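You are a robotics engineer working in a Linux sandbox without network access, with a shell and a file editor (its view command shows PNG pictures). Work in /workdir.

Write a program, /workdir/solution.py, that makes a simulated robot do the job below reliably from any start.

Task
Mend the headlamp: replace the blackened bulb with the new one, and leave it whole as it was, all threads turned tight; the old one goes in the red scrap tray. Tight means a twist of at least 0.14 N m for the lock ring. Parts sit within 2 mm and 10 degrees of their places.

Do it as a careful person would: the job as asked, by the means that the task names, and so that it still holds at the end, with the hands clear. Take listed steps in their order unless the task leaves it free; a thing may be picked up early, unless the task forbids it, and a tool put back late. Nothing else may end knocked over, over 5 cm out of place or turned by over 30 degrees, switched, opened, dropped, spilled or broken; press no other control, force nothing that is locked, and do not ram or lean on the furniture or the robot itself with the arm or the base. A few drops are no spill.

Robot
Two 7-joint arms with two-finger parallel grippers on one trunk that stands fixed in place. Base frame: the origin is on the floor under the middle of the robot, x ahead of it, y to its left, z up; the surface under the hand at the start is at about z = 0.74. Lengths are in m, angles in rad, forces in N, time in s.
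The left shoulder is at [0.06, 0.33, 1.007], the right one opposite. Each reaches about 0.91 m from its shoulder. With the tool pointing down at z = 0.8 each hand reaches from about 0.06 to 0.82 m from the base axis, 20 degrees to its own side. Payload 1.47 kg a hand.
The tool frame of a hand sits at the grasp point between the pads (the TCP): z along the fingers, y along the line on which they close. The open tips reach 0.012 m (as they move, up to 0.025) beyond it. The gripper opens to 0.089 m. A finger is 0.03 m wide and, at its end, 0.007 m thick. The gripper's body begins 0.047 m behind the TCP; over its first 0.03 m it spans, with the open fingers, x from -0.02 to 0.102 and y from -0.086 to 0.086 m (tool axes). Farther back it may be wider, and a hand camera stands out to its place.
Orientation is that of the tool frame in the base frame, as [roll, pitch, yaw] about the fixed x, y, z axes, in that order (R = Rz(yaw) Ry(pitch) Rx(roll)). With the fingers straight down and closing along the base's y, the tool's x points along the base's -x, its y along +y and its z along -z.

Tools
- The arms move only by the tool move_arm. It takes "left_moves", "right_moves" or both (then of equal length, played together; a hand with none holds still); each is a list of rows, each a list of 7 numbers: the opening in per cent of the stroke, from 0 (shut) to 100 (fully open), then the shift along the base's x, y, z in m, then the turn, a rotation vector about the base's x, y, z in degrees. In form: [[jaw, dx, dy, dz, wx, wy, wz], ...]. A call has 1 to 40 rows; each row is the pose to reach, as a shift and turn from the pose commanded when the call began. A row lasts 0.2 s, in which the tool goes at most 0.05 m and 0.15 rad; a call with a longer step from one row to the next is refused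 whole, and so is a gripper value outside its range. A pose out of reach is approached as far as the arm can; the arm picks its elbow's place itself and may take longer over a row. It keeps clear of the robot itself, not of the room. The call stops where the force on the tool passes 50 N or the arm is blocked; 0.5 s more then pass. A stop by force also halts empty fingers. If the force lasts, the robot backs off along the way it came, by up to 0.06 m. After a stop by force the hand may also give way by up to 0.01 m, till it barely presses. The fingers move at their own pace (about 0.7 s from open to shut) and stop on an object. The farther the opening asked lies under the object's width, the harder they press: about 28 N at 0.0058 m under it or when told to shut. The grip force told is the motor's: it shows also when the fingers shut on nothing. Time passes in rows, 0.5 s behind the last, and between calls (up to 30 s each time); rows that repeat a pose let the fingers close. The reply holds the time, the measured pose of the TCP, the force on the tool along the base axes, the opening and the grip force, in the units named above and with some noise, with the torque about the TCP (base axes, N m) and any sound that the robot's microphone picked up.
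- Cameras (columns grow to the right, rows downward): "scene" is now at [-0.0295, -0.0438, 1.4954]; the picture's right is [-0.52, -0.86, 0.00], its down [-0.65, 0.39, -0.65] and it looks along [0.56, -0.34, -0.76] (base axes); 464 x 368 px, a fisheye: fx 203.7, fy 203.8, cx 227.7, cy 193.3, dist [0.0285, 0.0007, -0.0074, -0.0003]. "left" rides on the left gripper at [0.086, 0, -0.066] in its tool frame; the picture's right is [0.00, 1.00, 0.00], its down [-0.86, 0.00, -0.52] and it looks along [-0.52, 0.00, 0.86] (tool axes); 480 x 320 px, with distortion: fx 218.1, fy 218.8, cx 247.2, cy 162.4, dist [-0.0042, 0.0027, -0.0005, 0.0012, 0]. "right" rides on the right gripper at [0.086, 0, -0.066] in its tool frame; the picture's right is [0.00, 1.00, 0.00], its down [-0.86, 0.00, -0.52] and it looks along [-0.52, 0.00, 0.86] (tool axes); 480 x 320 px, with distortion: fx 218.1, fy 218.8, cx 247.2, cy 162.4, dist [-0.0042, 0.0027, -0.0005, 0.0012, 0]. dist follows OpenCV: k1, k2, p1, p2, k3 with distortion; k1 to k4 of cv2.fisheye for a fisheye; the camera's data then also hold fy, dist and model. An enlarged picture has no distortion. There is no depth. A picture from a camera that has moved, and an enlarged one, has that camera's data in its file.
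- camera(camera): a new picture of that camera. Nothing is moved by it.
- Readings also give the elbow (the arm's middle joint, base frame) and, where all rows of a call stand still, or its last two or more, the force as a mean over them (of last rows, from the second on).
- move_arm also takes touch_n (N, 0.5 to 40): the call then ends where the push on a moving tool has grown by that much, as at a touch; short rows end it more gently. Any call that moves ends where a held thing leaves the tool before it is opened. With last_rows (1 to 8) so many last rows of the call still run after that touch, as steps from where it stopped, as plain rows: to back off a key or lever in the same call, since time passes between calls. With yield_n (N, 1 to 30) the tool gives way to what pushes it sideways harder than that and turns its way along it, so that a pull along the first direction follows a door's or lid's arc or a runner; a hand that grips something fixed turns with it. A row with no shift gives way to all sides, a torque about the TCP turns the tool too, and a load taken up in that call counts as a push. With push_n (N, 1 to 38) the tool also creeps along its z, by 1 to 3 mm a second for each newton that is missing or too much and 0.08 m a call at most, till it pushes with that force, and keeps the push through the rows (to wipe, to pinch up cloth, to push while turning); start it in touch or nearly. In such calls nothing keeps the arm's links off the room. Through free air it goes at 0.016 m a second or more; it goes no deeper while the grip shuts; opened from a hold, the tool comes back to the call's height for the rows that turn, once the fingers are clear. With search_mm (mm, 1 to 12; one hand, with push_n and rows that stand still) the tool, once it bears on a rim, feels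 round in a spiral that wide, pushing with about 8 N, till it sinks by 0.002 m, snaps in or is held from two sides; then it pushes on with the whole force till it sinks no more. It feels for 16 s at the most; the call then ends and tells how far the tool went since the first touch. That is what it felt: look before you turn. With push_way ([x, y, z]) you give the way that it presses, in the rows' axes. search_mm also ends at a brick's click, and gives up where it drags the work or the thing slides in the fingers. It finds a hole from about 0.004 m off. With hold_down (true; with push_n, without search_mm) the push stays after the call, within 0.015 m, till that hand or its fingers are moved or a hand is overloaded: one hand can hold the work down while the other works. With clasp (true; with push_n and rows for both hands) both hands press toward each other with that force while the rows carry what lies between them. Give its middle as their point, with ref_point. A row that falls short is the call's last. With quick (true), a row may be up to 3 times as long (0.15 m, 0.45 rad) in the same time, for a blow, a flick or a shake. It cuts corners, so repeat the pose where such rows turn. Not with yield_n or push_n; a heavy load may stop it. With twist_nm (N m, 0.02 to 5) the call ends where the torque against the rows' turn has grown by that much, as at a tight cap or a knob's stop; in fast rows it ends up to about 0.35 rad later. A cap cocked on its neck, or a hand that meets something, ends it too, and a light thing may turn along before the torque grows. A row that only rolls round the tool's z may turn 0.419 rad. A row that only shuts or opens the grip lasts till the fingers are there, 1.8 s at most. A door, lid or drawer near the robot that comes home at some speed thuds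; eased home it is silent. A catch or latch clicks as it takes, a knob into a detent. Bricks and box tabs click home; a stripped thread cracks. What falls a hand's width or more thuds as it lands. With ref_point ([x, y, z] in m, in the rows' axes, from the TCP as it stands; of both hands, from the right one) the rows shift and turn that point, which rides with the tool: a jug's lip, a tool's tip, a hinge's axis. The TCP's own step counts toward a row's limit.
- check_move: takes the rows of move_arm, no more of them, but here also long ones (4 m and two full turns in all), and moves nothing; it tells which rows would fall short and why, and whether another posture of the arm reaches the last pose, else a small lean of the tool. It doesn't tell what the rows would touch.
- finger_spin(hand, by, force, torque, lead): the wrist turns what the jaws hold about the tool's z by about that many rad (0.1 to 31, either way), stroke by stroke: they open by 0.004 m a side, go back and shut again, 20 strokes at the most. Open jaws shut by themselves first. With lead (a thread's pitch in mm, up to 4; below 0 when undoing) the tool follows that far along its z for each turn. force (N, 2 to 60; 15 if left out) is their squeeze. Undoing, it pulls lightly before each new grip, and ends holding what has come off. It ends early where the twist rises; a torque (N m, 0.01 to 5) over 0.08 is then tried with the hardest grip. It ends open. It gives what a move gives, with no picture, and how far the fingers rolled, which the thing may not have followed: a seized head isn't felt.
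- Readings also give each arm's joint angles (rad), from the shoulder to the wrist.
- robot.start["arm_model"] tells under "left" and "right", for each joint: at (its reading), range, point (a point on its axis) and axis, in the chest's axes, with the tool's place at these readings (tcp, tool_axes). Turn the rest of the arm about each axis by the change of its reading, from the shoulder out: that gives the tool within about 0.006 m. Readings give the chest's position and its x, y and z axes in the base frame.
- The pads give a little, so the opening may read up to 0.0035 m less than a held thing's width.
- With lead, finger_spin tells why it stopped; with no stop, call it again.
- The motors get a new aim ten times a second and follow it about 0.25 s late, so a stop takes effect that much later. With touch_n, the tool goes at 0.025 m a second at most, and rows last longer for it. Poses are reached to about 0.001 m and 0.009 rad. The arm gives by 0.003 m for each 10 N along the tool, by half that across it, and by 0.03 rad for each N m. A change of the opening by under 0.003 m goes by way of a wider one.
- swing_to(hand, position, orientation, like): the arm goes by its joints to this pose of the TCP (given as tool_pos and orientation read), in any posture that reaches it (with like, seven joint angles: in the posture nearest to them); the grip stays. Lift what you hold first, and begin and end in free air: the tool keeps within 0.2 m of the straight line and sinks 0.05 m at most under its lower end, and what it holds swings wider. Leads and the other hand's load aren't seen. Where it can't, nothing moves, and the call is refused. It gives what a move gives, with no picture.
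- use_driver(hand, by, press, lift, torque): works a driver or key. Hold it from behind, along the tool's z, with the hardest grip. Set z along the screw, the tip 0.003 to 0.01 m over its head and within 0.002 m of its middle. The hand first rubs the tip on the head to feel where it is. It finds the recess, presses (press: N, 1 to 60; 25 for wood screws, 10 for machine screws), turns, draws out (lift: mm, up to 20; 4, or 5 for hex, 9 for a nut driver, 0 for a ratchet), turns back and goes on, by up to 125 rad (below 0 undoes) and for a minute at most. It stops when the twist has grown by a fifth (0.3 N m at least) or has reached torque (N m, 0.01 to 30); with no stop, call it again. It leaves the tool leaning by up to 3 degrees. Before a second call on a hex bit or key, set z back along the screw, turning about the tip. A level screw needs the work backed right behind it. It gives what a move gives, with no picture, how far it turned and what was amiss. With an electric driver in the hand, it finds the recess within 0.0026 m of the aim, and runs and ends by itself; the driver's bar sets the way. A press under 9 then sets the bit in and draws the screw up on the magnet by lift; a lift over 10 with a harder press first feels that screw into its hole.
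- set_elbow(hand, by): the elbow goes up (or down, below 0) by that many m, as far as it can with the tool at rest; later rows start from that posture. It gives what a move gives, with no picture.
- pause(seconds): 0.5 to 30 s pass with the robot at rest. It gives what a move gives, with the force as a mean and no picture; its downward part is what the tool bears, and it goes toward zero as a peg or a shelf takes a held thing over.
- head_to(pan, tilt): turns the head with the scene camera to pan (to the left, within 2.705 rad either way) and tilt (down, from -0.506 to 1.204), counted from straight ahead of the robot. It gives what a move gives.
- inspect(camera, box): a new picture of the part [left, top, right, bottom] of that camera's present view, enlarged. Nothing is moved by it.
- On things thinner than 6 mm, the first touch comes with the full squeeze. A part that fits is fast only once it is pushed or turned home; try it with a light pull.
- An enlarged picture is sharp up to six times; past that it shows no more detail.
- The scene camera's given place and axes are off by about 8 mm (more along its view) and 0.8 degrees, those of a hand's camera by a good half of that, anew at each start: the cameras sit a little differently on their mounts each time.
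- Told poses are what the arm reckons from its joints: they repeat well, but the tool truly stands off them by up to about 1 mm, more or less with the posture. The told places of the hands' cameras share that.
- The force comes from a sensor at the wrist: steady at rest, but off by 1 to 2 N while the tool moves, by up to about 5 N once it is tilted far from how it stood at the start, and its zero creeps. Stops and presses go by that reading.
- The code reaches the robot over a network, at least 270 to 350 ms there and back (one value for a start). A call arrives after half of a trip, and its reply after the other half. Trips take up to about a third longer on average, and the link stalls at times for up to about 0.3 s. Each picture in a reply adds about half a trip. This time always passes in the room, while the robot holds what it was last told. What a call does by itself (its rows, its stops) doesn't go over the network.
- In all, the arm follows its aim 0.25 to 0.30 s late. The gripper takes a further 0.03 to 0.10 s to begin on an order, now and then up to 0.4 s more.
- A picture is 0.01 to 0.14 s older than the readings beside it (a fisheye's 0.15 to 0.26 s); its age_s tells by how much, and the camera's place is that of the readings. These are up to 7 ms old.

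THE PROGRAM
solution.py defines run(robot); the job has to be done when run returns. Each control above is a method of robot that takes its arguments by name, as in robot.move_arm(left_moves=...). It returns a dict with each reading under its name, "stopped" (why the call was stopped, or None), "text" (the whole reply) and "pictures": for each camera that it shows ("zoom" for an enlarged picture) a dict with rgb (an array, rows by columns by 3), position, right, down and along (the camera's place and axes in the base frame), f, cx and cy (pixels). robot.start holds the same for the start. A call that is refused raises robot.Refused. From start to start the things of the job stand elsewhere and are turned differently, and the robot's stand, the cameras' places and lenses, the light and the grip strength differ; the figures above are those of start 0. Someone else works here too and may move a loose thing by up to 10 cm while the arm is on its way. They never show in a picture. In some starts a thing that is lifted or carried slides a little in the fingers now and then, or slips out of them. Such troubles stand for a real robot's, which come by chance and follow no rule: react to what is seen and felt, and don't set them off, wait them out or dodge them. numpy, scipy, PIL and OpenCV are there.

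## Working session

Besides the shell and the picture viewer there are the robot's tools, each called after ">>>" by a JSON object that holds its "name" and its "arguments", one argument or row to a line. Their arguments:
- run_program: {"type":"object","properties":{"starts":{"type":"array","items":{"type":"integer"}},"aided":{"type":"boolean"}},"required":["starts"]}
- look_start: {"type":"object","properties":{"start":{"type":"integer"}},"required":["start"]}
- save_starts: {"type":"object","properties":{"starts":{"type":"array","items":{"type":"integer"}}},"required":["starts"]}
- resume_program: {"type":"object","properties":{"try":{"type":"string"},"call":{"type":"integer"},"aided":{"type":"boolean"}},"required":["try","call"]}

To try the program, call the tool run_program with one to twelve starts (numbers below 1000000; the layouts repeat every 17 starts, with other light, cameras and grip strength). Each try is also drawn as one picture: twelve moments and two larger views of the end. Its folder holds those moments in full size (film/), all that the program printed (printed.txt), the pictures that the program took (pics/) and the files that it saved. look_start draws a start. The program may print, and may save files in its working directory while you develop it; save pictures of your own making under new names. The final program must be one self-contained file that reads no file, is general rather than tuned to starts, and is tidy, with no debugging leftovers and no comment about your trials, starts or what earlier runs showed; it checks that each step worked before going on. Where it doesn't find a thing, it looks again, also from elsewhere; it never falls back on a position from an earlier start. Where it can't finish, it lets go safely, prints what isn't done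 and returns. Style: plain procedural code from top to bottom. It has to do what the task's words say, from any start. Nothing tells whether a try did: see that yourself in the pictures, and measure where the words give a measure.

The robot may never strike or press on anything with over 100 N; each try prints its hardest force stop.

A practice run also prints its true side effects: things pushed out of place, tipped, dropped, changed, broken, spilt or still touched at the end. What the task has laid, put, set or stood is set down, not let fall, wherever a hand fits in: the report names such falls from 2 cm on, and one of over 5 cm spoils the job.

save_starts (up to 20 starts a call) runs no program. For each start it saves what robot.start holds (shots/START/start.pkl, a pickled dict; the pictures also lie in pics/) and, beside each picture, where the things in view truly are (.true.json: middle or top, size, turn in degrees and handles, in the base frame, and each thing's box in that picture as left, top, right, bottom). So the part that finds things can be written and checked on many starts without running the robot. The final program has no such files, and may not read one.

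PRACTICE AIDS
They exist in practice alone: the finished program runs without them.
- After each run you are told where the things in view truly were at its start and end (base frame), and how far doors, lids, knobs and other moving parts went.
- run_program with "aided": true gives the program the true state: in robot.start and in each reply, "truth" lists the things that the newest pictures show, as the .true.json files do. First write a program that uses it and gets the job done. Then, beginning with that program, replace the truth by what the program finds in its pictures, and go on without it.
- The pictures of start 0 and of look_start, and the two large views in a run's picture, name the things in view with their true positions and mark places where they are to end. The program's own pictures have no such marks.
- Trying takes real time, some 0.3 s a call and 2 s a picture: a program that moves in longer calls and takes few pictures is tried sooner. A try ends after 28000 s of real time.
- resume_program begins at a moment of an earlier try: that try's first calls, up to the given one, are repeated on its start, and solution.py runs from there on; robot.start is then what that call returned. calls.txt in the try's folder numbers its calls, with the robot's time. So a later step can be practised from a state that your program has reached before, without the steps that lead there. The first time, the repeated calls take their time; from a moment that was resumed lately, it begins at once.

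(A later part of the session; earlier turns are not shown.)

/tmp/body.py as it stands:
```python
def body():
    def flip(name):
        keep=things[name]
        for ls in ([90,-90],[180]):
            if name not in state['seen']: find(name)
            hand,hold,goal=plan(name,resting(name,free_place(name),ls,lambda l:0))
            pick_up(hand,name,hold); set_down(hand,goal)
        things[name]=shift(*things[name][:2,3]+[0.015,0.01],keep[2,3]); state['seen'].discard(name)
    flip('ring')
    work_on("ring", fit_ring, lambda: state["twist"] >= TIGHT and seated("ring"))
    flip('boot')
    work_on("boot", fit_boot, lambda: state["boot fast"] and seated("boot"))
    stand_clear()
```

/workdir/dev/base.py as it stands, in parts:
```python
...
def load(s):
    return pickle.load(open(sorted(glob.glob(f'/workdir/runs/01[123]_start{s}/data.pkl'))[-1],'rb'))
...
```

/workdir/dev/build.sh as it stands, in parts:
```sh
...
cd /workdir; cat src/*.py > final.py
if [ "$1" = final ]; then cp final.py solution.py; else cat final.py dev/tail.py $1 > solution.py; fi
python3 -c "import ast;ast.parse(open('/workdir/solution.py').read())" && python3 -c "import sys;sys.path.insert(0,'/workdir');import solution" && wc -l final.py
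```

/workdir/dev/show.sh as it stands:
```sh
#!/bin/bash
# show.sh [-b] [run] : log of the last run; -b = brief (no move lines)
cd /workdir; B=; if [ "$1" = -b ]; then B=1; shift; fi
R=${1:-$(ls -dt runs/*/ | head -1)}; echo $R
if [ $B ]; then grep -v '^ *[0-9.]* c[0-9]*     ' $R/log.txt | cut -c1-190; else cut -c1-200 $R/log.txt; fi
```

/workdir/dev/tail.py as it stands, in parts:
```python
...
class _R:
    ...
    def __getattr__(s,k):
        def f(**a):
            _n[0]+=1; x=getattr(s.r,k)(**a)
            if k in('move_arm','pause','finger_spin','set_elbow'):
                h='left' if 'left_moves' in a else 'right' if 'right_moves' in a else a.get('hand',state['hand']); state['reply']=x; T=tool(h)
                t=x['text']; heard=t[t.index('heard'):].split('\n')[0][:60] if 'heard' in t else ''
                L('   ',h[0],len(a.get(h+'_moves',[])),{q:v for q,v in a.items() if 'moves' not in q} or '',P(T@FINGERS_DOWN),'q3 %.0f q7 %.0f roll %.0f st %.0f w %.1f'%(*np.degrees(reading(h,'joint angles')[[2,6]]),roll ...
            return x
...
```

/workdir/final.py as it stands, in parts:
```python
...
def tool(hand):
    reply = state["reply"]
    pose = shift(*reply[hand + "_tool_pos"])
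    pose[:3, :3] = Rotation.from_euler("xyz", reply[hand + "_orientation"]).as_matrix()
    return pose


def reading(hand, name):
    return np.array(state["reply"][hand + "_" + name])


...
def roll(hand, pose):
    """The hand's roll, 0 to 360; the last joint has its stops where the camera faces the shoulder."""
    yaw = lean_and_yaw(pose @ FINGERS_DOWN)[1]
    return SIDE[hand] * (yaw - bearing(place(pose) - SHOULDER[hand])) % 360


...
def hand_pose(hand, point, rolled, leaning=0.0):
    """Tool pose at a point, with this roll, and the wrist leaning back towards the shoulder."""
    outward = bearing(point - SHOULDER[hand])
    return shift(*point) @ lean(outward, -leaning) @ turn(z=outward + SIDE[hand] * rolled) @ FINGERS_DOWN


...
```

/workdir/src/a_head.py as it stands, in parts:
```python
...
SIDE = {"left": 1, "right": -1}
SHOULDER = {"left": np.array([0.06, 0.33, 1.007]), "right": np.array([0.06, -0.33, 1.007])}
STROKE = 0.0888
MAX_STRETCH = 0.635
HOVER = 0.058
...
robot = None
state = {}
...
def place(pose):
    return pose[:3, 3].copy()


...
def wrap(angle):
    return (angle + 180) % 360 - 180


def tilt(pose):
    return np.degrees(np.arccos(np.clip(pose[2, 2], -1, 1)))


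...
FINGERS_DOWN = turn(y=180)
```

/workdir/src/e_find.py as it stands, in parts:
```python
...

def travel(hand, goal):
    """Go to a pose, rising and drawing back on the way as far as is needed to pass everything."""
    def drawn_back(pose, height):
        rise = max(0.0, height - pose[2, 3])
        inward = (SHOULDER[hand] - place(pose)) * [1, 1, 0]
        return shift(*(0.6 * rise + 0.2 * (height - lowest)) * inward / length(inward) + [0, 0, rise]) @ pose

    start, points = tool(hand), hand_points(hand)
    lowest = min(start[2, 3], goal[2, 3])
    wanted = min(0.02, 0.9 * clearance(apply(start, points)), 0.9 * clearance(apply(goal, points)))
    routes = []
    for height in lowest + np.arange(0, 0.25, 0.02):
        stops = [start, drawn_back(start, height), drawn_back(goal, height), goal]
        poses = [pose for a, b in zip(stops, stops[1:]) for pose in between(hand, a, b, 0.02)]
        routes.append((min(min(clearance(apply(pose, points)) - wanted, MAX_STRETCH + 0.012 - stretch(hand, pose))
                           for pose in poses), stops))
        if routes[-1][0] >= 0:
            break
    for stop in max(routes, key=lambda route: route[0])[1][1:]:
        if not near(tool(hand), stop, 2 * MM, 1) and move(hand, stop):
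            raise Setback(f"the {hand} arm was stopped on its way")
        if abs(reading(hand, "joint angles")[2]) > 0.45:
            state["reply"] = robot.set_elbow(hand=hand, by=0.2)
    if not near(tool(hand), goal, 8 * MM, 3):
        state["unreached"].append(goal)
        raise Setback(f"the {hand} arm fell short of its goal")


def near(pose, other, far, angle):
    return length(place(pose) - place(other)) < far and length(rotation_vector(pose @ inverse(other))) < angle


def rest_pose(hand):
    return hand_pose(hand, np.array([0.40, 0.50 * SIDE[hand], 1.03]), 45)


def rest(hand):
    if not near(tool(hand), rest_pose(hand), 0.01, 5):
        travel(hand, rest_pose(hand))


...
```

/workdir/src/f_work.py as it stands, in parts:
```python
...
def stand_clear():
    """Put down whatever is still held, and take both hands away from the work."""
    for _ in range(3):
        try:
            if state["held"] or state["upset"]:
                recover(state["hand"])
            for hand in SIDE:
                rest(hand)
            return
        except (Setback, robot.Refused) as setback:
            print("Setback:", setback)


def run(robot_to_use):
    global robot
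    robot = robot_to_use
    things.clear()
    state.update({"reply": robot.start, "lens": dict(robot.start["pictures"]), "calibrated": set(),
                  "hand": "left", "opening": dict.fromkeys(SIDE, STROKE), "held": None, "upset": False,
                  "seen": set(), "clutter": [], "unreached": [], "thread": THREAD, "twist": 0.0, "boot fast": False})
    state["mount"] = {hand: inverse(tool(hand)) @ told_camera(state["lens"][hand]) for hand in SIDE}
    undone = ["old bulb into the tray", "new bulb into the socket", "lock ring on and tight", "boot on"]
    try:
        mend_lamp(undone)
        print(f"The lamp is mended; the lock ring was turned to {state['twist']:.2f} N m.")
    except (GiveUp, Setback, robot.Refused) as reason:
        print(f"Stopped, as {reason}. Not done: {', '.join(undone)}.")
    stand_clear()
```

>>> {"name": "resume_program", "arguments": {
  "try": "031_start50",
  "call": 202
}}

```text
start 50: the program crashed; ended at 590 s after 33 calls; force stops 0; side effects: none; picture: runs/033_start50/film.png
truly, at the start (base frame, m): new bulb middle [0.649, 0.245, 0.775], turned 14.0 degrees; rubber boot middle [0.66, 0.1, 0.859], turned -90.0 degrees; scrap top [0.66, -0.17, 0.744], turned -90.0 degrees; yellow marked input gear middle [0.34, 0.24, 0.748], turned -102.0 degrees; red scrap tray middle [0.66, -0.17, 0.755], turned -90.0 degrees
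truly, at the end (base frame, m): new bulb middle [0.657, 0.1, 0.842], turned -89.0 degrees; lock ring middle [0.538, 0.257, 0.768], turned -130.0 degrees; rubber boot middle [0.461, 0.08, 0.766], turned -100.0 degrees; blackened bulb middle [0.665, -0.172, 0.755], turned -156.0 degrees; scrap top [0.66, -0.17, 0.744], turned -90.0 degrees; bulb block middle [0.7, 0.35, 0.765], turned -90.0 degrees; yellow marked input gear middle [0.34, 0.24, 0.748], turned -102.0 degrees; leaflet middle [0.887, 0.084, 0.873], turned -87.0 degrees
Traceback (most recent call last):
  File "solution.py", line 1391, in run
    try: _run(_R(r))
         ~~~~^^^^^^^
  File "solution.py", line 1403, in _run
    body()
    ~~~~^^
  File "solution.py", line 1412, in body
    flip('ring')
    ~~~~^^^^^^^^
  File "solution.py", line 1408, in flip
    if name not in state['seen']: find(name)
                                  ~~~~^^^^^^
  File "solution.py", line 1376, in g
    try: x=f(*a,**kw)
           ~^^^^^^^^^
  File "solution.py", line 826, in find
    pose = examine(name, spot, hunt)
  File "solution.py", line 1376, in g
    try: x=f(*a,**kw)
           ~^^^^^^^^^
  File "solution.py", line 793, in examine
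    views, spot = views_round(name, spot, hunt)
                  ~~~~~~~~~~~^^^^^^^^^^^^^^^^^^
  File "solution.py", line 765, in views_round
    travel(hand, pose)
    ~~~~~~^^^^^^^^^^^^
  File "solution.py", line 645, in travel
    raise Setback(f"the {hand} arm fell short of its goal")
<run_path>.Setback: the left arm fell short of its goal
```

```bash
cd /workdir && cat > /tmp/f.sh <<'EOF'
sed 's/tilt /t/; s/stopped in row/STOP/' | cut -c1-${1:-170}
EOF
chmod +x /tmp/f.sh; dev/show.sh runs/033_start50 | grep -v END | head -50 | /tmp/f.sh
```

```text
runs/033_start50
 509.6 c0 > plan ring
 509.6 c0   plan left tool [520.7 -59.  768.5] t34.7@-100 yaw 80.0 slant 35 w 55 goal [534.  265.1 766.1] tilt 90.0@140 yaw 50.0 12.7s
 509.6 c0 > grasp left ring
 528.6 c1     l 27  [516.4 -81.6 801.2] t34.9@-100 yaw 80.2 q3 -2 q7 -44 roll 122 st 630 w 33.5 F [ 0.3 -0.5  0.1] Mz 0.040   
 530.3 c2     l 2  [516.5 -81.5 801.1] t34.9@-100 yaw 80.2 q3 -2 q7 -44 roll 122 st 630 w 70.7 F [ 0.4 -0.5  0.3] Mz 0.050   
 530.3 c3 LOCATE ring 1 1 [520.9 -50.5 754.9] t0.3@74 yaw -9.9 sup 0.81 moved [-1.5 -1.  -0. ] [-0.1 -0.1  0. ] 0.2s
 532.5 c4     l 3  [515.7 -82.5 802.1] t34.9@-100 yaw 80.2 q3 -2 q7 -44 roll 122 st 631 w 70.7 F [ 0.2 -0.4  0.5] Mz 0.030   
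 535.4 c5     l 8 {'touch_n': 8} [519.  -59.7 768.3] t34.4@-100 yaw 80.3 q3 -2 q7 -42 roll 121 st 613 w 70.7 F [ 0.2 -0.4  0.2] Mz 0.020   
 536.9 c6     l 3  [519.2 -60.  768.7] t34.9@-100 yaw 79.9 q3 -2 q7 -43 roll 120 st 615 w 70.7 F [ 0.1 -0.5  0.2] Mz 0.030   
 538.9 c7     l 2  [519.2 -60.  768.6] t34.9@-100 yaw 79.9 q3 -2 q7 -43 roll 120 st 615 w 54.9 F [ 0.3 -0.4  0.3] Mz 0.040   
 538.9 c7 > lift left 20
 541.6 c8     l 9 {'touch_n': 20} [519.3 -60.  779.8] t34.9@-100 yaw 79.9 q3 -2 q7 -43 roll 120 st 615 w 54.9 F [ 0.3 -0.5  0.2] Mz 0.030   
 543.6 c9     l 6  [519.2 -60.3 827.4] t34.9@-100 yaw 79.9 q3 -2 q7 -45 roll 120 st 617 w 54.9 F [ 0.2 -0.4  0.1] Mz 0.030   
 545.3 c10     l 3  [507.3 -49.3 847.5] t34.8@-100 yaw 79.9 q3 -2 q7 -44 roll 120 st 603 w 54.9 F [ 0.4 -0.3  0.2] Mz 0.030   
 550.7 c11     l 22  [511.1 275.4 847.5] t54.7@140 yaw 139.5 q3 38 q7 -1 roll 146 st 244 w 54.9 F [-0.5  0.   0.7] Mz 0.040   
 552.0 c12     l 0 {'hand': 'left', 'by': 0.2} [511.6 275.2 847.2] t54.7@140 yaw 139.3 q3 30 q7 2 roll 146 st 245 w 54.9 F [-0.5  0.2  0.7] Mz 0.010   
 553.5 c13     l 3  [523.  273.4 833.4] t55.0@140 yaw 140.0 q3 29 q7 -2 roll 147 st 258 w 54.9 F [-0.4  0.2  0.8] Mz 0.020   
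 554.9 c14     l 0 {'hand': 'left', 'by': 0.2} [523.  273.7 833.6] t55.0@140 yaw 140.1 q3 15 q7 4 roll 147 st 258 w 54.9 F [-0.4 -0.3  0.9] Mz 0.050   
 554.9 c14 > measure_in_hand left
 554.9 c15 LOCATE ring 4 1 [533.5 264.8 824.4] t90.2@140 yaw 50.2 sup 0.63 moved [-0.  -0.2  0.4] [-0.   0.  -0.2] 0.8s
 554.9 c15   in hand [ -0.3   0.1 -16.5] t35.2@0 yaw -89.8
 554.9 c15 > lower left
 557.6 c16     l 3  [524.1 273.8 829.3] t55.0@140 yaw 140.1 q3 15 q7 3 roll 147 st 259 w 54.9 F [-0.6  0.   0.9] Mz 0.060   
 560.4 c17     l 9 {'touch_n': 5} [523.5 274.4 791. ] t54.7@140 yaw 139.3 q3 13 q7 -6 roll 146 st 270 w 54.9 F [-0.4  0.   0.6] Mz 0.050   
 561.9 c18     l 3  [523.3 273.9 789.9] t54.7@140 yaw 139.9 q3 13 q7 -6 roll 147 st 269 w 54.9 F [-0.5 -0.2  0.7] Mz 0.060   
 565.5 c19     l 27 {'touch_n': 3} [523.9 273.4 778.6] t54.7@140 yaw 139.9 q3 13 q7 -9 roll 147 st 273 w 54.9 F [-0.3  0.1  1.1] Mz 0.040 STOP 14 (left hand): the force o
 565.5 c19   over 3.2
 565.5 c19 > release left
 567.1 c20     l 2  [523.9 273.4 778.6] t54.7@140 yaw 139.9 q3 13 q7 -9 roll 147 st 273 w 70.5 F [-0.5 -0.1  0.8] Mz 0.040   
 569.2 c21     l 6  [498.2 294.2 801.1] t54.7@140 yaw 139.9 q3 11 q7 -5 roll 145 st 245 w 70.5 F [-0.5 -0.1  0.9] Mz 0.050   
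 569.2 c21 > find ring
 569.2 c21 > examine ring False
 575.0 c22     l 24  [523.5 240.4 879.8] t0.2@-144 yaw 42.0 q3 -30 q7 38 roll 53 st 413 w 70.5 F [-0.1 -0.2  0. ] Mz 0.000   
 576.4 c23     l 0 {'hand': 'left', 'by': 0.2} [523.7 240.4 879.9] t0.1@-48 yaw 42.0 q3 -12 q7 47 roll 53 st 414 w 70.5 F [ 0.1 -0.7  0.3] Mz 0.000   
 581.1 c25     l 16  [560.9 245.1 878.6] t0.4@-31 yaw 136.5 q3 -47 q7 123 roll 146 st 450 w 70.5 F [-0.2 -0.4  0. ] Mz 0.000   
 582.8 c26     l 0 {'hand': 'left', 'by': 0.2} [561.  244.4 878.6] t0.3@-26 yaw 136.5 q3 -11 q7 141 roll 146 st 450 w 70.5 F [-0.2 -0.3  0.2] Mz 0.000   
 586.6 c28     l 16  [553.  276.6 878.3] t0.4@166 yaw -145.6 q3 -94 q7 175 roll 221 st 434 w 70.5 F [ 0.  -0.1 -0.3] Mz 0.000   SHORT
 587.9 c29     l 0 {'hand': 'left', 'by': 0.2} [553.2 276.4 878.1] t0.4@-166 yaw -145.5 q3 -94 q7 175 roll 221 st 435 w 70.5 F [ 0.  -0.3  0.1] Mz 0.000   
 589.0 c30     l 5  [552.3 277.6 878. ] t0.6@-167 yaw -145.0 q3 -94 q7 175 roll 221 st 433 w 70.5 F [-0.3 -0.5  0.2] Mz 0.010   SHORT
 590.1 c31     l 0 {'hand': 'left', 'by': 0.2} [552.4 277.6 878. ] t0.5@-172 yaw -145.0 q3 -94 q7 175 roll 221 st 433 w 70.5 F [-0.2 -0.4  0.1] Mz 0.000   
 590.1 c31 !! examine the left arm fell short of its goal
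 590.1 c31 !! find the left arm fell short of its goal
 590.1 c31 Traceback (most recent call last):
  File "solution.py", line 1391, in run
    try: _run(_R(r))
         ~~~~^^^^^^^
  File "solution.py", line 1403, in _run
    body()
    ~~~~^^
```

```bash
cd /workdir && python3 - <<'EOF'
import re,glob,numpy as np
for R in sorted(glob.glob('/workdir/runs/0[23]*/log.txt')):
    A=[]
    for l in open(R):
        m=re.search(r'tilt (\S+)@\S+ yaw \S+ q3 (\S+) q7 (\S+) roll (\S+) st (\S+)',l)
        if m: A.append([float(x) for x in m.groups()])
    if len(A)<100: continue
    A=np.array(A); d=A[:,2]+180-A[:,3]; k=abs(d).argmax(); v=A[:,0]<10
    print(R[14:26],'max d %.0f at lean %.0f st %.0f'%(d[k],A[k,0],A[k,4]),'| vertical max %.0f'%abs(d[v]).max(),'| min st %.0f, leaning>30 min st %s'%(A[:,4].min(),A[A[:,0]>30,4].min() if (A[:,0]>30).any() else '-'),'| q3 max %.0f'%abs(A[:,1]).max())
EOF
python3 - <<'EOF'
import pickle,numpy as np
np.set_printoptions(precision=3,suppress=True)
S=pickle.load(open('/workdir/shots/0/start.pkl','rb'))
for h in('left','right'):
    print(h,{k:(np.array(v) if k!='joints' else '') for k,v in S['arm_model'][h].items() if k!='joints'})
    for j in S['arm_model'][h].get('joints',[]): print(j)
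EOF
```

```text
021_start14/ max d -43 at lean 33 st 507 | vertical max 19 | min st 345, leaning>30 min st 449.0 | q3 max 46
021_start3/l max d -37 at lean 48 st 450 | vertical max 18 | min st 344, leaning>30 min st 417.0 | q3 max 48
021_start9/l max d -57 at lean 35 st 378 | vertical max 23 | min st 317, leaning>30 min st 317.0 | q3 max 50
025_start9/l max d 13 at lean 0 st 595 | vertical max 13 | min st 592, leaning>30 min st - | q3 max 34
026_start9/l max d 15 at lean 0 st 595 | vertical max 15 | min st 593, leaning>30 min st - | q3 max 39
027_start0/l max d -53 at lean 56 st 526 | vertical max 27 | min st 344, leaning>30 min st 444.0 | q3 max 54
027_start1/l max d -53 at lean 56 st 532 | vertical max 22 | min st 345, leaning>30 min st 449.0 | q3 max 49
027_start13/ max d -66 at lean 56 st 577 | vertical max 20 | min st 346, leaning>30 min st 520.0 | q3 max 52
027_start2/l max d -52 at lean 56 st 533 | vertical max 24 | min st 343, leaning>30 min st 448.0 | q3 max 51
027_start3/l max d -71 at lean 56 st 551 | vertical max 18 | min st 344, leaning>30 min st 491.0 | q3 max 52
027_start5/l max d -54 at lean 55 st 527 | vertical max 22 | min st 344, leaning>30 min st 447.0 | q3 max 49
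028_start0/l max d -122 at lean 54 st 253 | vertical max 28 | min st 218, leaning>30 min st 218.0 | q3 max 54
028_start10/ max d -72 at lean 54 st 547 | vertical max 22 | min st 345, leaning>30 min st 446.0 | q3 max 49
028_start4/l max d -72 at lean 56 st 529 | vertical max 19 | min st 344, leaning>30 min st 468.0 | q3 max 45
028_start6/l max d -72 at lean 56 st 550 | vertical max 17 | min st 345, leaning>30 min st 494.0 | q3 max 45
028_start7/l max d -73 at lean 54 st 545 | vertical max 17 | min st 344, leaning>30 min st 447.0 | q3 max 42
028_start8/l max d -73 at lean 56 st 546 | vertical max 22 | min st 344, leaning>30 min st 489.0 | q3 max 60
029_start35/ max d -40 at lean 48 st 491 | vertical max 39 | min st 225, leaning>30 min st 457.0 | q3 max 58
029_start36/ max d -39 at lean 0 st 273 | vertical max 39 | min st 216, leaning>30 min st 562.0 | q3 max 60
029_start37/ max d 42 at lean 0 st 407 | vertical max 42 | min st 179, leaning>30 min st 578.0 | q3 max 58
029_start39/ max d 43 at lean 0 st 407 | vertical max 43 | min st 229, leaning>30 min st 444.0 | q3 max 58
029_start45/ max d -42 at lean 0 st 267 | vertical max 42 | min st 208, leaning>30 min st 453.0 | q3 max 57
029_start46/ max d 44 at lean 0 st 407 | vertical max 44 | min st 208, leaning>30 min st 449.0 | q3 max 57
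029_start47/ max d -30 at lean 45 st 528 | vertical max 29 | min st 234, leaning>30 min st 527.0 | q3 max 54
029_start48/ max d 41 at lean 0 st 408 | vertical max 41 | min st 229, leaning>30 min st 385.0 | q3 max 58
029_start49/ max d -40 at lean 0 st 188 | vertical max 40 | min st 188, leaning>30 min st 557.0 | q3 max 56
029_start50/ max d -35 at lean 0 st 264 | vertical max 35 | min st 234, leaning>30 min st 504.0 | q3 max 55
029_start51/ max d -352 at lean 0 st 401 | vertical max 352 | min st 223, leaning>30 min st 531.0 | q3 max 54
029_start60/ max d -39 at lean 0 st 270 | vertical max 39 | min st 236, leaning>30 min st 484.0 | q3 max 56
030_start45/ max d -75 at lean 56 st 549 | vertical max 19 | min st 345, leaning>30 min st 447.0 | q3 max 61
030_start46/ max d -70 at lean 56 st 548 | vertical max 19 | min st 345, leaning>30 min st 491.0 | q3 max 53
031_start35/ max d -52 at lean 55 st 532 | vertical max 19 | min st 345, leaning>30 min st 448.0 | q3 max 46
031_start36/ max d -53 at lean 56 st 529 | vertical max 28 | min st 344, leaning>30 min st 448.0 | q3 max 60
031_start37/ max d -70 at lean 55 st 550 | vertical max 20 | min st 344, leaning>30 min st 491.0 | q3 max 47
031_start39/ max d -52 at lean 56 st 530 | vertical max 17 | min st 345, leaning>30 min st 448.0 | q3 max 43
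031_start47/ max d -74 at lean 58 st 572 | vertical max 21 | min st 345, leaning>30 min st 520.0 | q3 max 51
031_start48/ max d -53 at lean 55 st 531 | vertical max 19 | min st 344, leaning>30 min st 449.0 | q3 max 46
031_start49/ max d -69 at lean 55 st 550 | vertical max 23 | min st 344, leaning>30 min st 494.0 | q3 max 53
031_start50/ max d -71 at lean 55 st 544 | vertical max 16 | min st 344, leaning>30 min st 469.0 | q3 max 55
031_start51/ max d -352 at lean 0 st 401 | vertical max 352 | min st 277, leaning>30 min st 277.0 | q3 max 48
031_start60/ max d -74 at lean 54 st 395 | vertical max 21 | min st 308, leaning>30 min st 308.0 | q3 max 48
left {'at': array([ 0.47 ,  0.031,  0.114,  1.498, -0.003,  1.615, -2.557]), 'range': array([[-3.054,  3.054],
       [-2.025,  2.059],
       [-3.054,  3.054],
       [-0.052,  3.159],
       [-3.054,  3.054],
       [-1.658,  3.107],
       [-3.054,  3.054]]), 'point': array([[0.06 , 0.33 , 0.   ],
       [0.06 , 0.33 , 0.   ],
       [0.068, 0.326, 0.293],
       [0.112, 0.297, 0.291],
       [0.395, 0.11 , 0.383],
       [0.395, 0.11 , 0.383],
       [0.458, 0.068, 0.286]]), 'axis': array([[ 0.   ,  0.   , -1.   ],
       [ 0.453,  0.891,  0.   ],
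       [-0.028,  0.014, -1.   ],
       [ 0.552,  0.834, -0.004],
       [-0.834,  0.551, -0.042],
       [ 0.551,  0.834, -0.   ],
       [ 0.001, -0.001,  1.   ]]), 'slides': array([False, False, False, False, False, False, False]), 'tcp': array([0.458, 0.069, 0.136]), 'tool_axes': array([[-1.   , -0.   ,  0.001],
       [-0.   ,  1.   ,  0.001],
       [-0.001,  0.001, -1.   ]])}
right {'at': array([ 1.132, -0.724, -0.43 ,  2.067, -0.284,  1.745, -2.391]), 'range': array([[-3.054,  3.054],
       [-2.025,  2.059],
       [-3.054,  3.054],
       [-0.052,  3.159],
       [-3.054,  3.054],
       [-1.658,  3.107],
       [-3.054,  3.054]]), 'point': array([[ 0.06 , -0.33 ,  0.   ],
       [ 0.06 , -0.33 ,  0.   ],
       [-0.022, -0.506,  0.22 ],
       [ 0.013, -0.483,  0.251],
       [ 0.265, -0.277,  0.383],
       [ 0.265, -0.277,  0.383],
       [ 0.32 , -0.225,  0.286]]), 'axis': array([[ 0.   ,  0.   ,  1.   ],
       [-0.905,  0.425,  0.   ],
       [-0.281, -0.6  ,  0.749],
       [-0.69 ,  0.669,  0.276],
       [ 0.72 ,  0.672,  0.172],
       [-0.682,  0.731,  0.   ],
       [-0.001, -0.001, -1.   ]]), 'slides': array([False, False, False, False, False, False, False]), 'tcp': array([ 0.32 , -0.226,  0.137]), 'tool_axes': array([[-1.   , -0.   ,  0.001],
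       [-0.   ,  1.   , -0.001],
       [-0.001, -0.001, -1.   ]])}
```

```bash
cd /workdir && python3 - <<'EOF'
def sub(p,a,b):
    s=open(p).read(); assert s.count(a)==1,(p,a,s.count(a)); open(p,'w').write(s.replace(a,b))
sub('src/e_find.py','''def travel(hand, goal):
    """Go to a pose, rising and drawing back on the way as far as is needed to pass everything."""
''','''def head_for(hand, goal):
    """Move towards a pose, rising and drawing back on the way as far as is needed to pass everything."""
''')
sub('src/e_find.py','''            state["reply"] = robot.set_elbow(hand=hand, by=0.2)
    if not near''','''            state["reply"] = robot.set_elbow(hand=hand, by=0.2)


def travel(hand, goal):
    """Go to a pose. If the wrist has flipped over on the way, swing it back at the place of rest."""
    head_for(hand, goal)
    flip = wrap(np.degrees(reading(hand, "joint angles")[6]) + 180 - roll(hand, tool(hand)))
    if abs(flip) > 75 and tilt(tool(hand) @ FINGERS_DOWN) < 20:
        pose = rest_pose(hand)
        head_for(hand, hand_pose(hand, place(pose), roll(hand, tool(hand))))
        state["reply"] = robot.swing_to(hand=hand, position=place(pose).tolist(), like=state["posture"][hand],
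                                        orientation=Rotation.from_matrix(pose[:3, :3]).as_euler("xyz").tolist())
        head_for(hand, goal)
    if not near''')
sub('src/e_find.py','''    for hand in SIDE:
        rest(hand)
    robot.head_to''','''    for hand in SIDE:
        rest(hand)
    robot.head_to''')
sub('src/f_work.py','''    undone = ["old''','''    undone = ["old''')
sub('src/a_head.py','''STROKE = 0.0888
''','''USUAL_POSTURE = [-0.46, 0.2, 0.0, 1.8, 0.0, 1.6, -2.36]
STROKE = 0.0888
''')
sub('src/e_find.py','like=state["posture"][hand],','like=USUAL_POSTURE,')
sub('dev/tail.py',"'finger_spin','set_elbow'):","'finger_spin','set_elbow','swing_to'):")
sub('dev/tail.py',"'q3 %.0f q7 %.0f roll %.0f st %.0f w %.1f'%(*np.degrees(reading(h,'joint angles')[[2,6]]),","'q3 %.0f q5 %.0f q6 %.0f q7 %.0f roll %.0f st %.0f w %.1f'%(*np.degrees(reading(h,'joint angles')[[2,4,5,6]]),")
EOF
python3 dev/resume.py runs/031_start50 snap_202 /tmp/body.py
```

```text
1345 final.py
```

>>> {"name": "resume_program", "arguments": {
  "try": "031_start50",
  "call": 202
}}

```text
start 50: the program crashed; ended at 602 s after 35 calls; force stops 0; side effects: none; picture: runs/034_start50/film.png
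truly, at the start (base frame, m): new bulb middle [0.649, 0.245, 0.775], turned 14.0 degrees; rubber boot middle [0.66, 0.1, 0.859], turned -90.0 degrees; scrap top [0.66, -0.17, 0.744], turned -90.0 degrees; yellow marked input gear middle [0.34, 0.24, 0.748], turned -102.0 degrees; red scrap tray middle [0.66, -0.17, 0.755], turned -90.0 degrees
truly, at the end (base frame, m): new bulb middle [0.657, 0.1, 0.842], turned -89.0 degrees; lock ring middle [0.537, 0.258, 0.768], turned -130.0 degrees; rubber boot middle [0.461, 0.08, 0.766], turned -100.0 degrees; blackened bulb middle [0.665, -0.172, 0.755], turned -156.0 degrees; scrap top [0.66, -0.17, 0.744], turned -90.0 degrees; bulb block middle [0.7, 0.35, 0.765], turned -90.0 degrees; yellow marked input gear middle [0.34, 0.24, 0.748], turned -102.0 degrees; leaflet middle [0.887, 0.084, 0.873], turned -87.0 degrees
Traceback (most recent call last):
  File "solution.py", line 1404, in run
    try: _run(_R(r))
         ~~~~^^^^^^^
  File "solution.py", line 1416, in _run
    body()
    ~~~~^^
  File "solution.py", line 1425, in body
    flip('ring')
    ~~~~^^^^^^^^
  File "solution.py", line 1422, in flip
    hand,hold,goal=plan(name,resting(name,free_place(name),ls,lambda l:0))
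                   ~~~~^^^^^^^^^^^^^^^^^^^^^^^^^^^^^^^^^^^^^^^^^^^^^^^^^^^
  File "solution.py", line 1389, in g
    try: x=f(*a,**kw)
           ~^^^^^^^^^
  File "solution.py", line 933, in plan
    raise Setback(f"there is no way to take hold of the {name}")
<run_path>.Setback: there is no way to take hold of the ring
```

```bash
cd /workdir; dev/show.sh runs/034_start50 | grep -v END | sed -n '22,50p' | /tmp/f.sh 190
```

```text
 554.8 c15   in hand [ -0.3  -0.  -16.8] t34.9@-0 yaw -89.7
 554.8 c15 > lower left
 557.5 c16     l 3  [523.2 274.  830. ] t54.6@140 yaw 140.0 q3 6 q5 -65 q6 -49 q7 6 roll 147 st 258 w 54.9 F [-0.5  0.   0.7] Mz 0.050   
 560.4 c17     l 9 {'touch_n': 5} [523.9 274.  790.2] t55.2@140 yaw 140.0 q3 6 q5 -60 q6 -53 q7 -3 roll 147 st 270 w 54.9 F [-0.5  0.   0.7] Mz 0.040   
 561.9 c18     l 3  [522.7 273.7 790.2] t55.2@140 yaw 140.0 q3 6 q5 -60 q6 -53 q7 -3 roll 147 st 268 w 54.9 F [-0.4 -0.1  0.7] Mz 0.040   
 565.8 c19     l 27 {'touch_n': 3} [522.8 274.2 778.3] t54.9@140 yaw 139.8 q3 5 q5 -58 q6 -53 q7 -5 roll 147 st 272 w 54.9 F [-0.4  0.1  1.4] Mz 0.060 STOP 15 (left hand): the force on t
 565.8 c19   over 2.8
 565.8 c19 > release left
 567.3 c20     l 2  [522.8 274.2 778.3] t54.9@140 yaw 139.8 q3 5 q5 -58 q6 -53 q7 -5 roll 147 st 272 w 70.5 F [-0.5 -0.1  0.8] Mz 0.040   
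 569.6 c21     l 7  [498.2 295.1 801.3] t54.9@140 yaw 139.8 q3 3 q5 -65 q6 -54 q7 -3 roll 144 st 244 w 70.5 F [-0.6  0.   0.8] Mz 0.030   
 569.6 c21 > find ring
 569.6 c21 > examine ring False
 575.5 c22     l 24  [522.3 241.  878.6] t0.1@80 yaw 41.7 q3 -29 q5 -161 q6 -63 q7 38 roll 53 st 412 w 70.5 F [-0.2 -0.2  0.1] Mz 0.000   
 576.9 c23     l 0 {'hand': 'left', 'by': 0.2} [522.5 241.  878.7] t0.1@80 yaw 41.8 q3 -13 q5 -171 q6 -62 q7 46 roll 53 st 412 w 70.5 F [-0.2 -0.5  0.3] Mz 0.000   
 580.4 c24     l 13  [ 399.9  500.1 1029.9] t0.1@-11 yaw 78.9 q3 -44 q5 -170 q6 -76 q7 43 roll 52 st 407 w 70.5 F [ 0.  -0.5  0.3] Mz 0.000   
 581.5 c25     l 0 {'hand': 'left', 'by': 0.2} [ 399.9  500.  1029.8] t0.1@-11 yaw 78.9 q3 -44 q5 -170 q6 -76 q7 43 roll 52 st 407 w 70.5 F [-0.2 -0.4  0.3] Mz -0.010   
 582.7 c26     l 0 {'hand': 'left', 'by': 0.2} [ 399.9  500.  1029.8] t0.1@-11 yaw 78.9 q3 -44 q5 -170 q6 -76 q7 43 roll 52 st 407 w 70.5 F [-0.2 -0.3  0.3] Mz 0.000   
 588.4 c27     l 0 {'hand': 'left', 'position': [0.4, 0.5, 1.03], 'like': [-0.46, 0.2, 0.0, 1.8, 0.0, 1.6, -2.36], 'orientation': [-3.141592653589793, 0.0, -1.8925468811915385]} [ 400.   499
 591.9 c28     l 13  [522.8 240.4 879.1] t0.2@-146 yaw 41.6 q3 16 q5 -3 q6 49 q7 -125 roll 53 st 412 w 70.5 F [-0.1 -0.6  0.2] Mz -0.010   
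 596.6 c30     l 16  [560.4 246.1 877.9] t0.2@109 yaw 136.9 q3 8 q5 -2 q6 51 q7 -32 roll 146 st 447 w 70.5 F [-0.3 -0.5  0.2] Mz -0.010   
 601.3 c32     l 16  [552.7 282.5 878.5] t0.1@142 yaw -128.1 q3 -3 q5 1 q6 50 q7 57 roll 237 st 435 w 70.5 F [-0.2 -0.6  0.1] Mz 0.000   
 601.3 c33 LOCATE ring 5 3 [548.4 241.2 782.4] t174.6@-97 yaw 165.3 sup 0.12  2.4s
 601.3 c33 LOCATE ring 5 3 [538.9 255.2 753.5] t5.9@140 yaw -0.0 sup 0.16  2.2s
 601.3 c33 LOCATE ring 293 3 [531.4 260.6 767.1] t92.6@141 yaw -2.7 sup 0.65  17.1s
 601.3 c33 > plan ring
 601.3 c33 !! plan there is no way to take hold of the ring
 601.3 c33 Traceback (most recent call last):
  File "solution.py", line 1404, in run
    try: _run(_R(r))
```

```bash
cd /workdir && ls && wc -l src/*.py && cat dev/build.sh && cat /tmp/body.py
```

```text
dev
final.py
pics
runs
shots
solution.py
src
start0
  114 src/a_head.py
   89 src/b_arm.py
   65 src/c_see.py
  235 src/d_fit.py
  367 src/e_find.py
  475 src/f_work.py
 1345 total
#!/bin/bash
cd /workdir; cat src/*.py > final.py
if [ "$1" = final ]; then cp final.py solution.py; else cat final.py dev/tail.py $1 > solution.py; fi
python3 -c "import ast;ast.parse(open('/workdir/solution.py').read())" && python3 -c "import sys;sys.path.insert(0,'/workdir');import solution" && wc -l final.py
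def body():
    def flip(name):
        keep=things[name]
        for ls in ([90,-90],[180]):
            if name not in state['seen']: find(name)
            hand,hold,goal=plan(name,resting(name,free_place(name),ls,lambda l:0))
            pick_up(hand,name,hold); set_down(hand,goal)
        things[name]=shift(*things[name][:2,3]+[0.015,0.01],keep[2,3]); state['seen'].discard(name)
    flip('ring')
    work_on("ring", fit_ring, lambda: state["twist"] >= TIGHT and seated("ring"))
    flip('boot')
    work_on("boot", fit_boot, lambda: state["boot fast"] and seated("boot"))
    stand_clear()
```

```bash
cd /workdir && cat src/a_head.py src/b_arm.py src/c_see.py
```

```text
"""Replace the blackened bulb of a headlamp.

The boot is pulled off, the lock ring undone and the old bulb laid in the tray; the new bulb is
seated in its slots, the ring turned tight and the boot pushed home. Parts are located by fitting
their shapes to the edges in the pictures. Poses are 4 x 4 matrices in metres, angles in degrees.
"""
from functools import lru_cache
from itertools import product

import cv2
import numpy as np
from scipy.spatial import cKDTree
from scipy.spatial.transform import Rotation

MM = 0.001
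TABLE = 0.74
LAMP_HEIGHT = 0.145
PITCH = 2.4 * MM
THREAD = 532
TIGHT = 0.19

SIDE = {"left": 1, "right": -1}
SHOULDER = {"left": np.array([0.06, 0.33, 1.007]), "right": np.array([0.06, -0.33, 1.007])}
USUAL_POSTURE = [-0.46, 0.2, 0.0, 1.8, 0.0, 1.6, -2.36]
STROKE = 0.0888
MAX_STRETCH = 0.635
HOVER = 0.058
STAND_OFF = 0.04
PLAY = 0.016
SLANTS = [0] + [way * slant for slant in (8, 16, 25, 35, 45, 55, 65, 75, 85, 95) for way in (1, -1)]

robot = None
state = {}
things = {}


class Setback(Exception):
    """A step went wrong, and may be tried again."""


class GiveUp(Exception):
    """The job cannot be carried on."""


# ---------------------------------------------------------------- geometry

def shift(x=0.0, y=0.0, z=0.0):
    pose = np.eye(4)
    pose[:3, 3] = x, y, z
    return pose


def turn(x=0.0, y=0.0, z=0.0):
    """Pose that turns by the rotation vector (x, y, z)."""
    pose = np.eye(4)
    pose[:3, :3] = Rotation.from_rotvec([x, y, z], degrees=True).as_matrix()
    return pose


def inverse(pose):
    return np.linalg.inv(pose)


def place(pose):
    return pose[:3, 3].copy()


def apply(pose, points):
    return np.asarray(points) @ pose[:3, :3].T + pose[:3, 3]


def rotation_vector(pose):
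    return Rotation.from_matrix(pose[:3, :3]).as_rotvec(degrees=True)


def bearing(vector):
    return np.degrees(np.arctan2(vector[1], vector[0]))


def wrap(angle):
    return (angle + 180) % 360 - 180


def tilt(pose):
    return np.degrees(np.arccos(np.clip(pose[2, 2], -1, 1)))


def length(vectors):
    return np.linalg.norm(vectors, axis=-1)


def grid(*axes):
    return np.stack(np.meshgrid(*axes, indexing="ij"), -1).reshape(-1, len(axes))


def span(half, step):
    count = int(round(half / step))
    return np.arange(-count, count + 1) * step


def lean(towards, angle):
    """Turn that tips the vertical by the angle towards a bearing."""
    return turn(z=towards) @ turn(y=angle) @ turn(z=-towards)


def lean_and_yaw(pose):
    """Split an orientation into a lean of its z axis (a rotation vector) after a yaw."""
    leaning = lean(bearing(pose[:3, 2]), tilt(pose))
    return rotation_vector(leaning), bearing((leaning.T @ pose)[:3, 0])


FINGERS_DOWN = turn(y=180)


# ---------------------------------------------------------------- arms

def tool(hand):
    reply = state["reply"]
    pose = shift(*reply[hand + "_tool_pos"])
    pose[:3, :3] = Rotation.from_euler("xyz", reply[hand + "_orientation"]).as_matrix()
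    return pose


def reading(hand, name):
    return np.array(state["reply"][hand + "_" + name])


def finger_reach(width):
    """How far the finger tips stand beyond the TCP at this opening."""
    return np.sqrt(0.055 ** 2 - (width / 2 - 0.009) ** 2) - 0.030


def wrist_point(hand, pose):
    along = pose[:3, 2]
    point = place(pose) - 0.247 * along
    outward = point - SHOULDER[hand]
    outward -= (outward @ along) * along
    return point - 0.076 * outward / length(outward)


def stretch(hand, pose):
    return length(wrist_point(hand, pose) - SHOULDER[hand])


def roll(hand, pose):
    """The hand's roll, 0 to 360; the last joint has its stops where the camera faces the shoulder."""
    yaw = lean_and_yaw(pose @ FINGERS_DOWN)[1]
    return SIDE[hand] * (yaw - bearing(place(pose) - SHOULDER[hand])) % 360


def in_reach(hand, pose, spare=0.0):
    margin = 18 + 0.4 * tilt(pose @ FINGERS_DOWN)
    return stretch(hand, pose) < MAX_STRETCH + spare and margin < roll(hand, pose) < 360 - margin


def hand_pose(hand, point, rolled, leaning=0.0):
    """Tool pose at a point, with this roll, and the wrist leaning back towards the shoulder."""
    outward = bearing(point - SHOULDER[hand])
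    return shift(*point) @ lean(outward, -leaning) @ turn(z=outward + SIDE[hand] * rolled) @ FINGERS_DOWN


def between(hand, start, goal, step, joint=None):
    """Poses on the straight way from start to goal, rolling the way that avoids the last joint's stops."""
    joint = roll(hand, start) - 180 if joint is None else joint
    rolling = roll(hand, goal) - roll(hand, start)
    rolling -= 360 * round((joint + rolling + 180 - roll(hand, goal)) / 360)
    swinging = wrap(bearing(place(goal) - SHOULDER[hand]) - bearing(place(start) - SHOULDER[hand]))
    yawing = SIDE[hand] * rolling + swinging
    lean_0, yaw_0 = lean_and_yaw(start @ FINGERS_DOWN)
    leaning = lean_and_yaw(goal @ FINGERS_DOWN)[0] - lean_0
    way = place(goal) - place(start)
    count = int(max(length(way) / step, (length(leaning) + abs(yawing)) / 7)) + 1
    return [shift(*place(start) + part * way) @ turn(*lean_0 + part * leaning) @ turn(z=yaw_0 + part * yawing)
            @ FINGERS_DOWN for part in np.arange(1, count + 1) / count]


def play(hand, poses, **options):
    """Move through the poses with the present opening. Returns why the arm stopped short, if it did."""
    opening = float(np.clip(100 * state["opening"][hand] / STROKE, 0, 100))
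    start = tool(hand)
    for first in range(0, len(poses), 40):
        part = poses[first:first + 40]
        rows = [[opening, *(place(pose) - place(start)).tolist(), *rotation_vector(pose @ inverse(start)).tolist()]
                for pose in part]
        state["reply"] = robot.move_arm(**{hand + "_moves": rows}, **options)
        if state["held"] and reading(hand, "width") < PARTS[state["held"]]["width"] - 6 * MM:
            name, state["held"] = state["held"], None
            things[name] = tool(hand) @ state["in hand"]
            raise Setback(f"the {name} has slipped out of the fingers")
        if state["reply"]["stopped"]:
            return state["reply"]["stopped"]
        start = part[-1]
    return None


def move(hand, goal, step=0.03, **options):
    poses = between(hand, tool(hand), goal, step, np.degrees(reading(hand, "joint angles")[6]))
    return play(hand, poses + poses[-1:] * 2, **options)


def set_opening(hand, width):
    state["opening"][hand] = width
    play(hand, [tool(hand)] * 2)
# ---------------------------------------------------------------- pictures

def told_camera(picture):
    pose = shift(*picture["position"])
    axes = np.c_[picture["right"], picture["down"], picture["along"]]
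    pose[:3, :3] = Rotation.from_matrix(axes).as_matrix()
    return pose


def make_view(picture, camera):
    """An enlarged picture with its camera's pose, ready for measuring."""
    tones = cv2.GaussianBlur(16 * np.sqrt(picture["rgb"].astype(np.float32)), (0, 0), 1.0)
    return {"camera": camera, "f": picture["f"], "centre": np.array([picture["cx"], picture["cy"]]),
            "rgb": picture["rgb"], "tones": tones, "gradients": {}}


def project(view, points):
    local = (np.asarray(points) - view["camera"][:3, 3]) @ view["camera"][:3, :3]
    return view["centre"] + view["f"] * local[..., :2] / np.maximum(local[..., 2:], 1e-3)


def on_level(view, pixels, height):
    """Where the rays through these pixels meet a level plane."""
    flat = (np.atleast_2d(pixels) - view["centre"]) / view["f"]
    rays = np.c_[flat, np.ones(len(flat))] @ view["camera"][:3, :3].T
    return place(view["camera"]) + rays * (height - view["camera"][2, 3]) / np.minimum(rays[:, 2:], -1e-3)


def sample(image, pixels):
    flat = pixels.reshape(-1, 2).astype(np.float32)
    padded = np.resize(flat, (len(flat) // 1024 + 1, 1024, 2))
    values = cv2.remap(image, padded, None, cv2.INTER_LINEAR).reshape(-1, *image.shape[2:])
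    return values[:len(flat)].reshape(*pixels.shape[:-1], *image.shape[2:])


def in_picture(view, pixels):
    return ((pixels > 3) & (pixels < np.array(view["rgb"].shape[1::-1]) - 4)).all(-1)


def hand_view(hand, point, half):
    """Enlarged picture by a hand's camera of what lies within `half` of a point."""
    lens = state["lens"][hand]
    camera = tool(hand) @ state["mount"][hand]
    local = apply(inverse(camera), point)
    size = np.array(lens["rgb"].shape[1::-1])
    extent = size / 2 * min(1.0, 2 * half * lens["f"] / local[2] / size[1])
    middle = np.clip([lens["cx"], lens["cy"]] + lens["f"] * local[:2] / local[2], extent, size - extent)
    box = np.r_[middle - extent, middle + extent].round().astype(int).tolist()
    return make_view(robot.inspect(camera=hand, box=box)["pictures"]["zoom"], camera)


def head_view(point, zoom):
    """Enlarged picture by the head's camera round a point."""
    lens = state["lens"]["scene"]
    local = apply(inverse(told_camera(lens)), point)
    off_axis = np.arctan2(length(local[:2]), local[2])
    size = np.array(lens["rgb"].shape[1::-1])
    extent = size / 2 / zoom
    middle = [lens["cx"], lens["cy"]] + lens["f"] * off_axis * local[:2] / length(local[:2])
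    middle = np.clip(middle, extent, size - extent)
    box = np.r_[middle - extent, middle + extent].round().astype(int).tolist()
    picture = robot.inspect(camera="scene", box=box)["pictures"]["zoom"]
    return make_view(picture, told_camera(picture))
```

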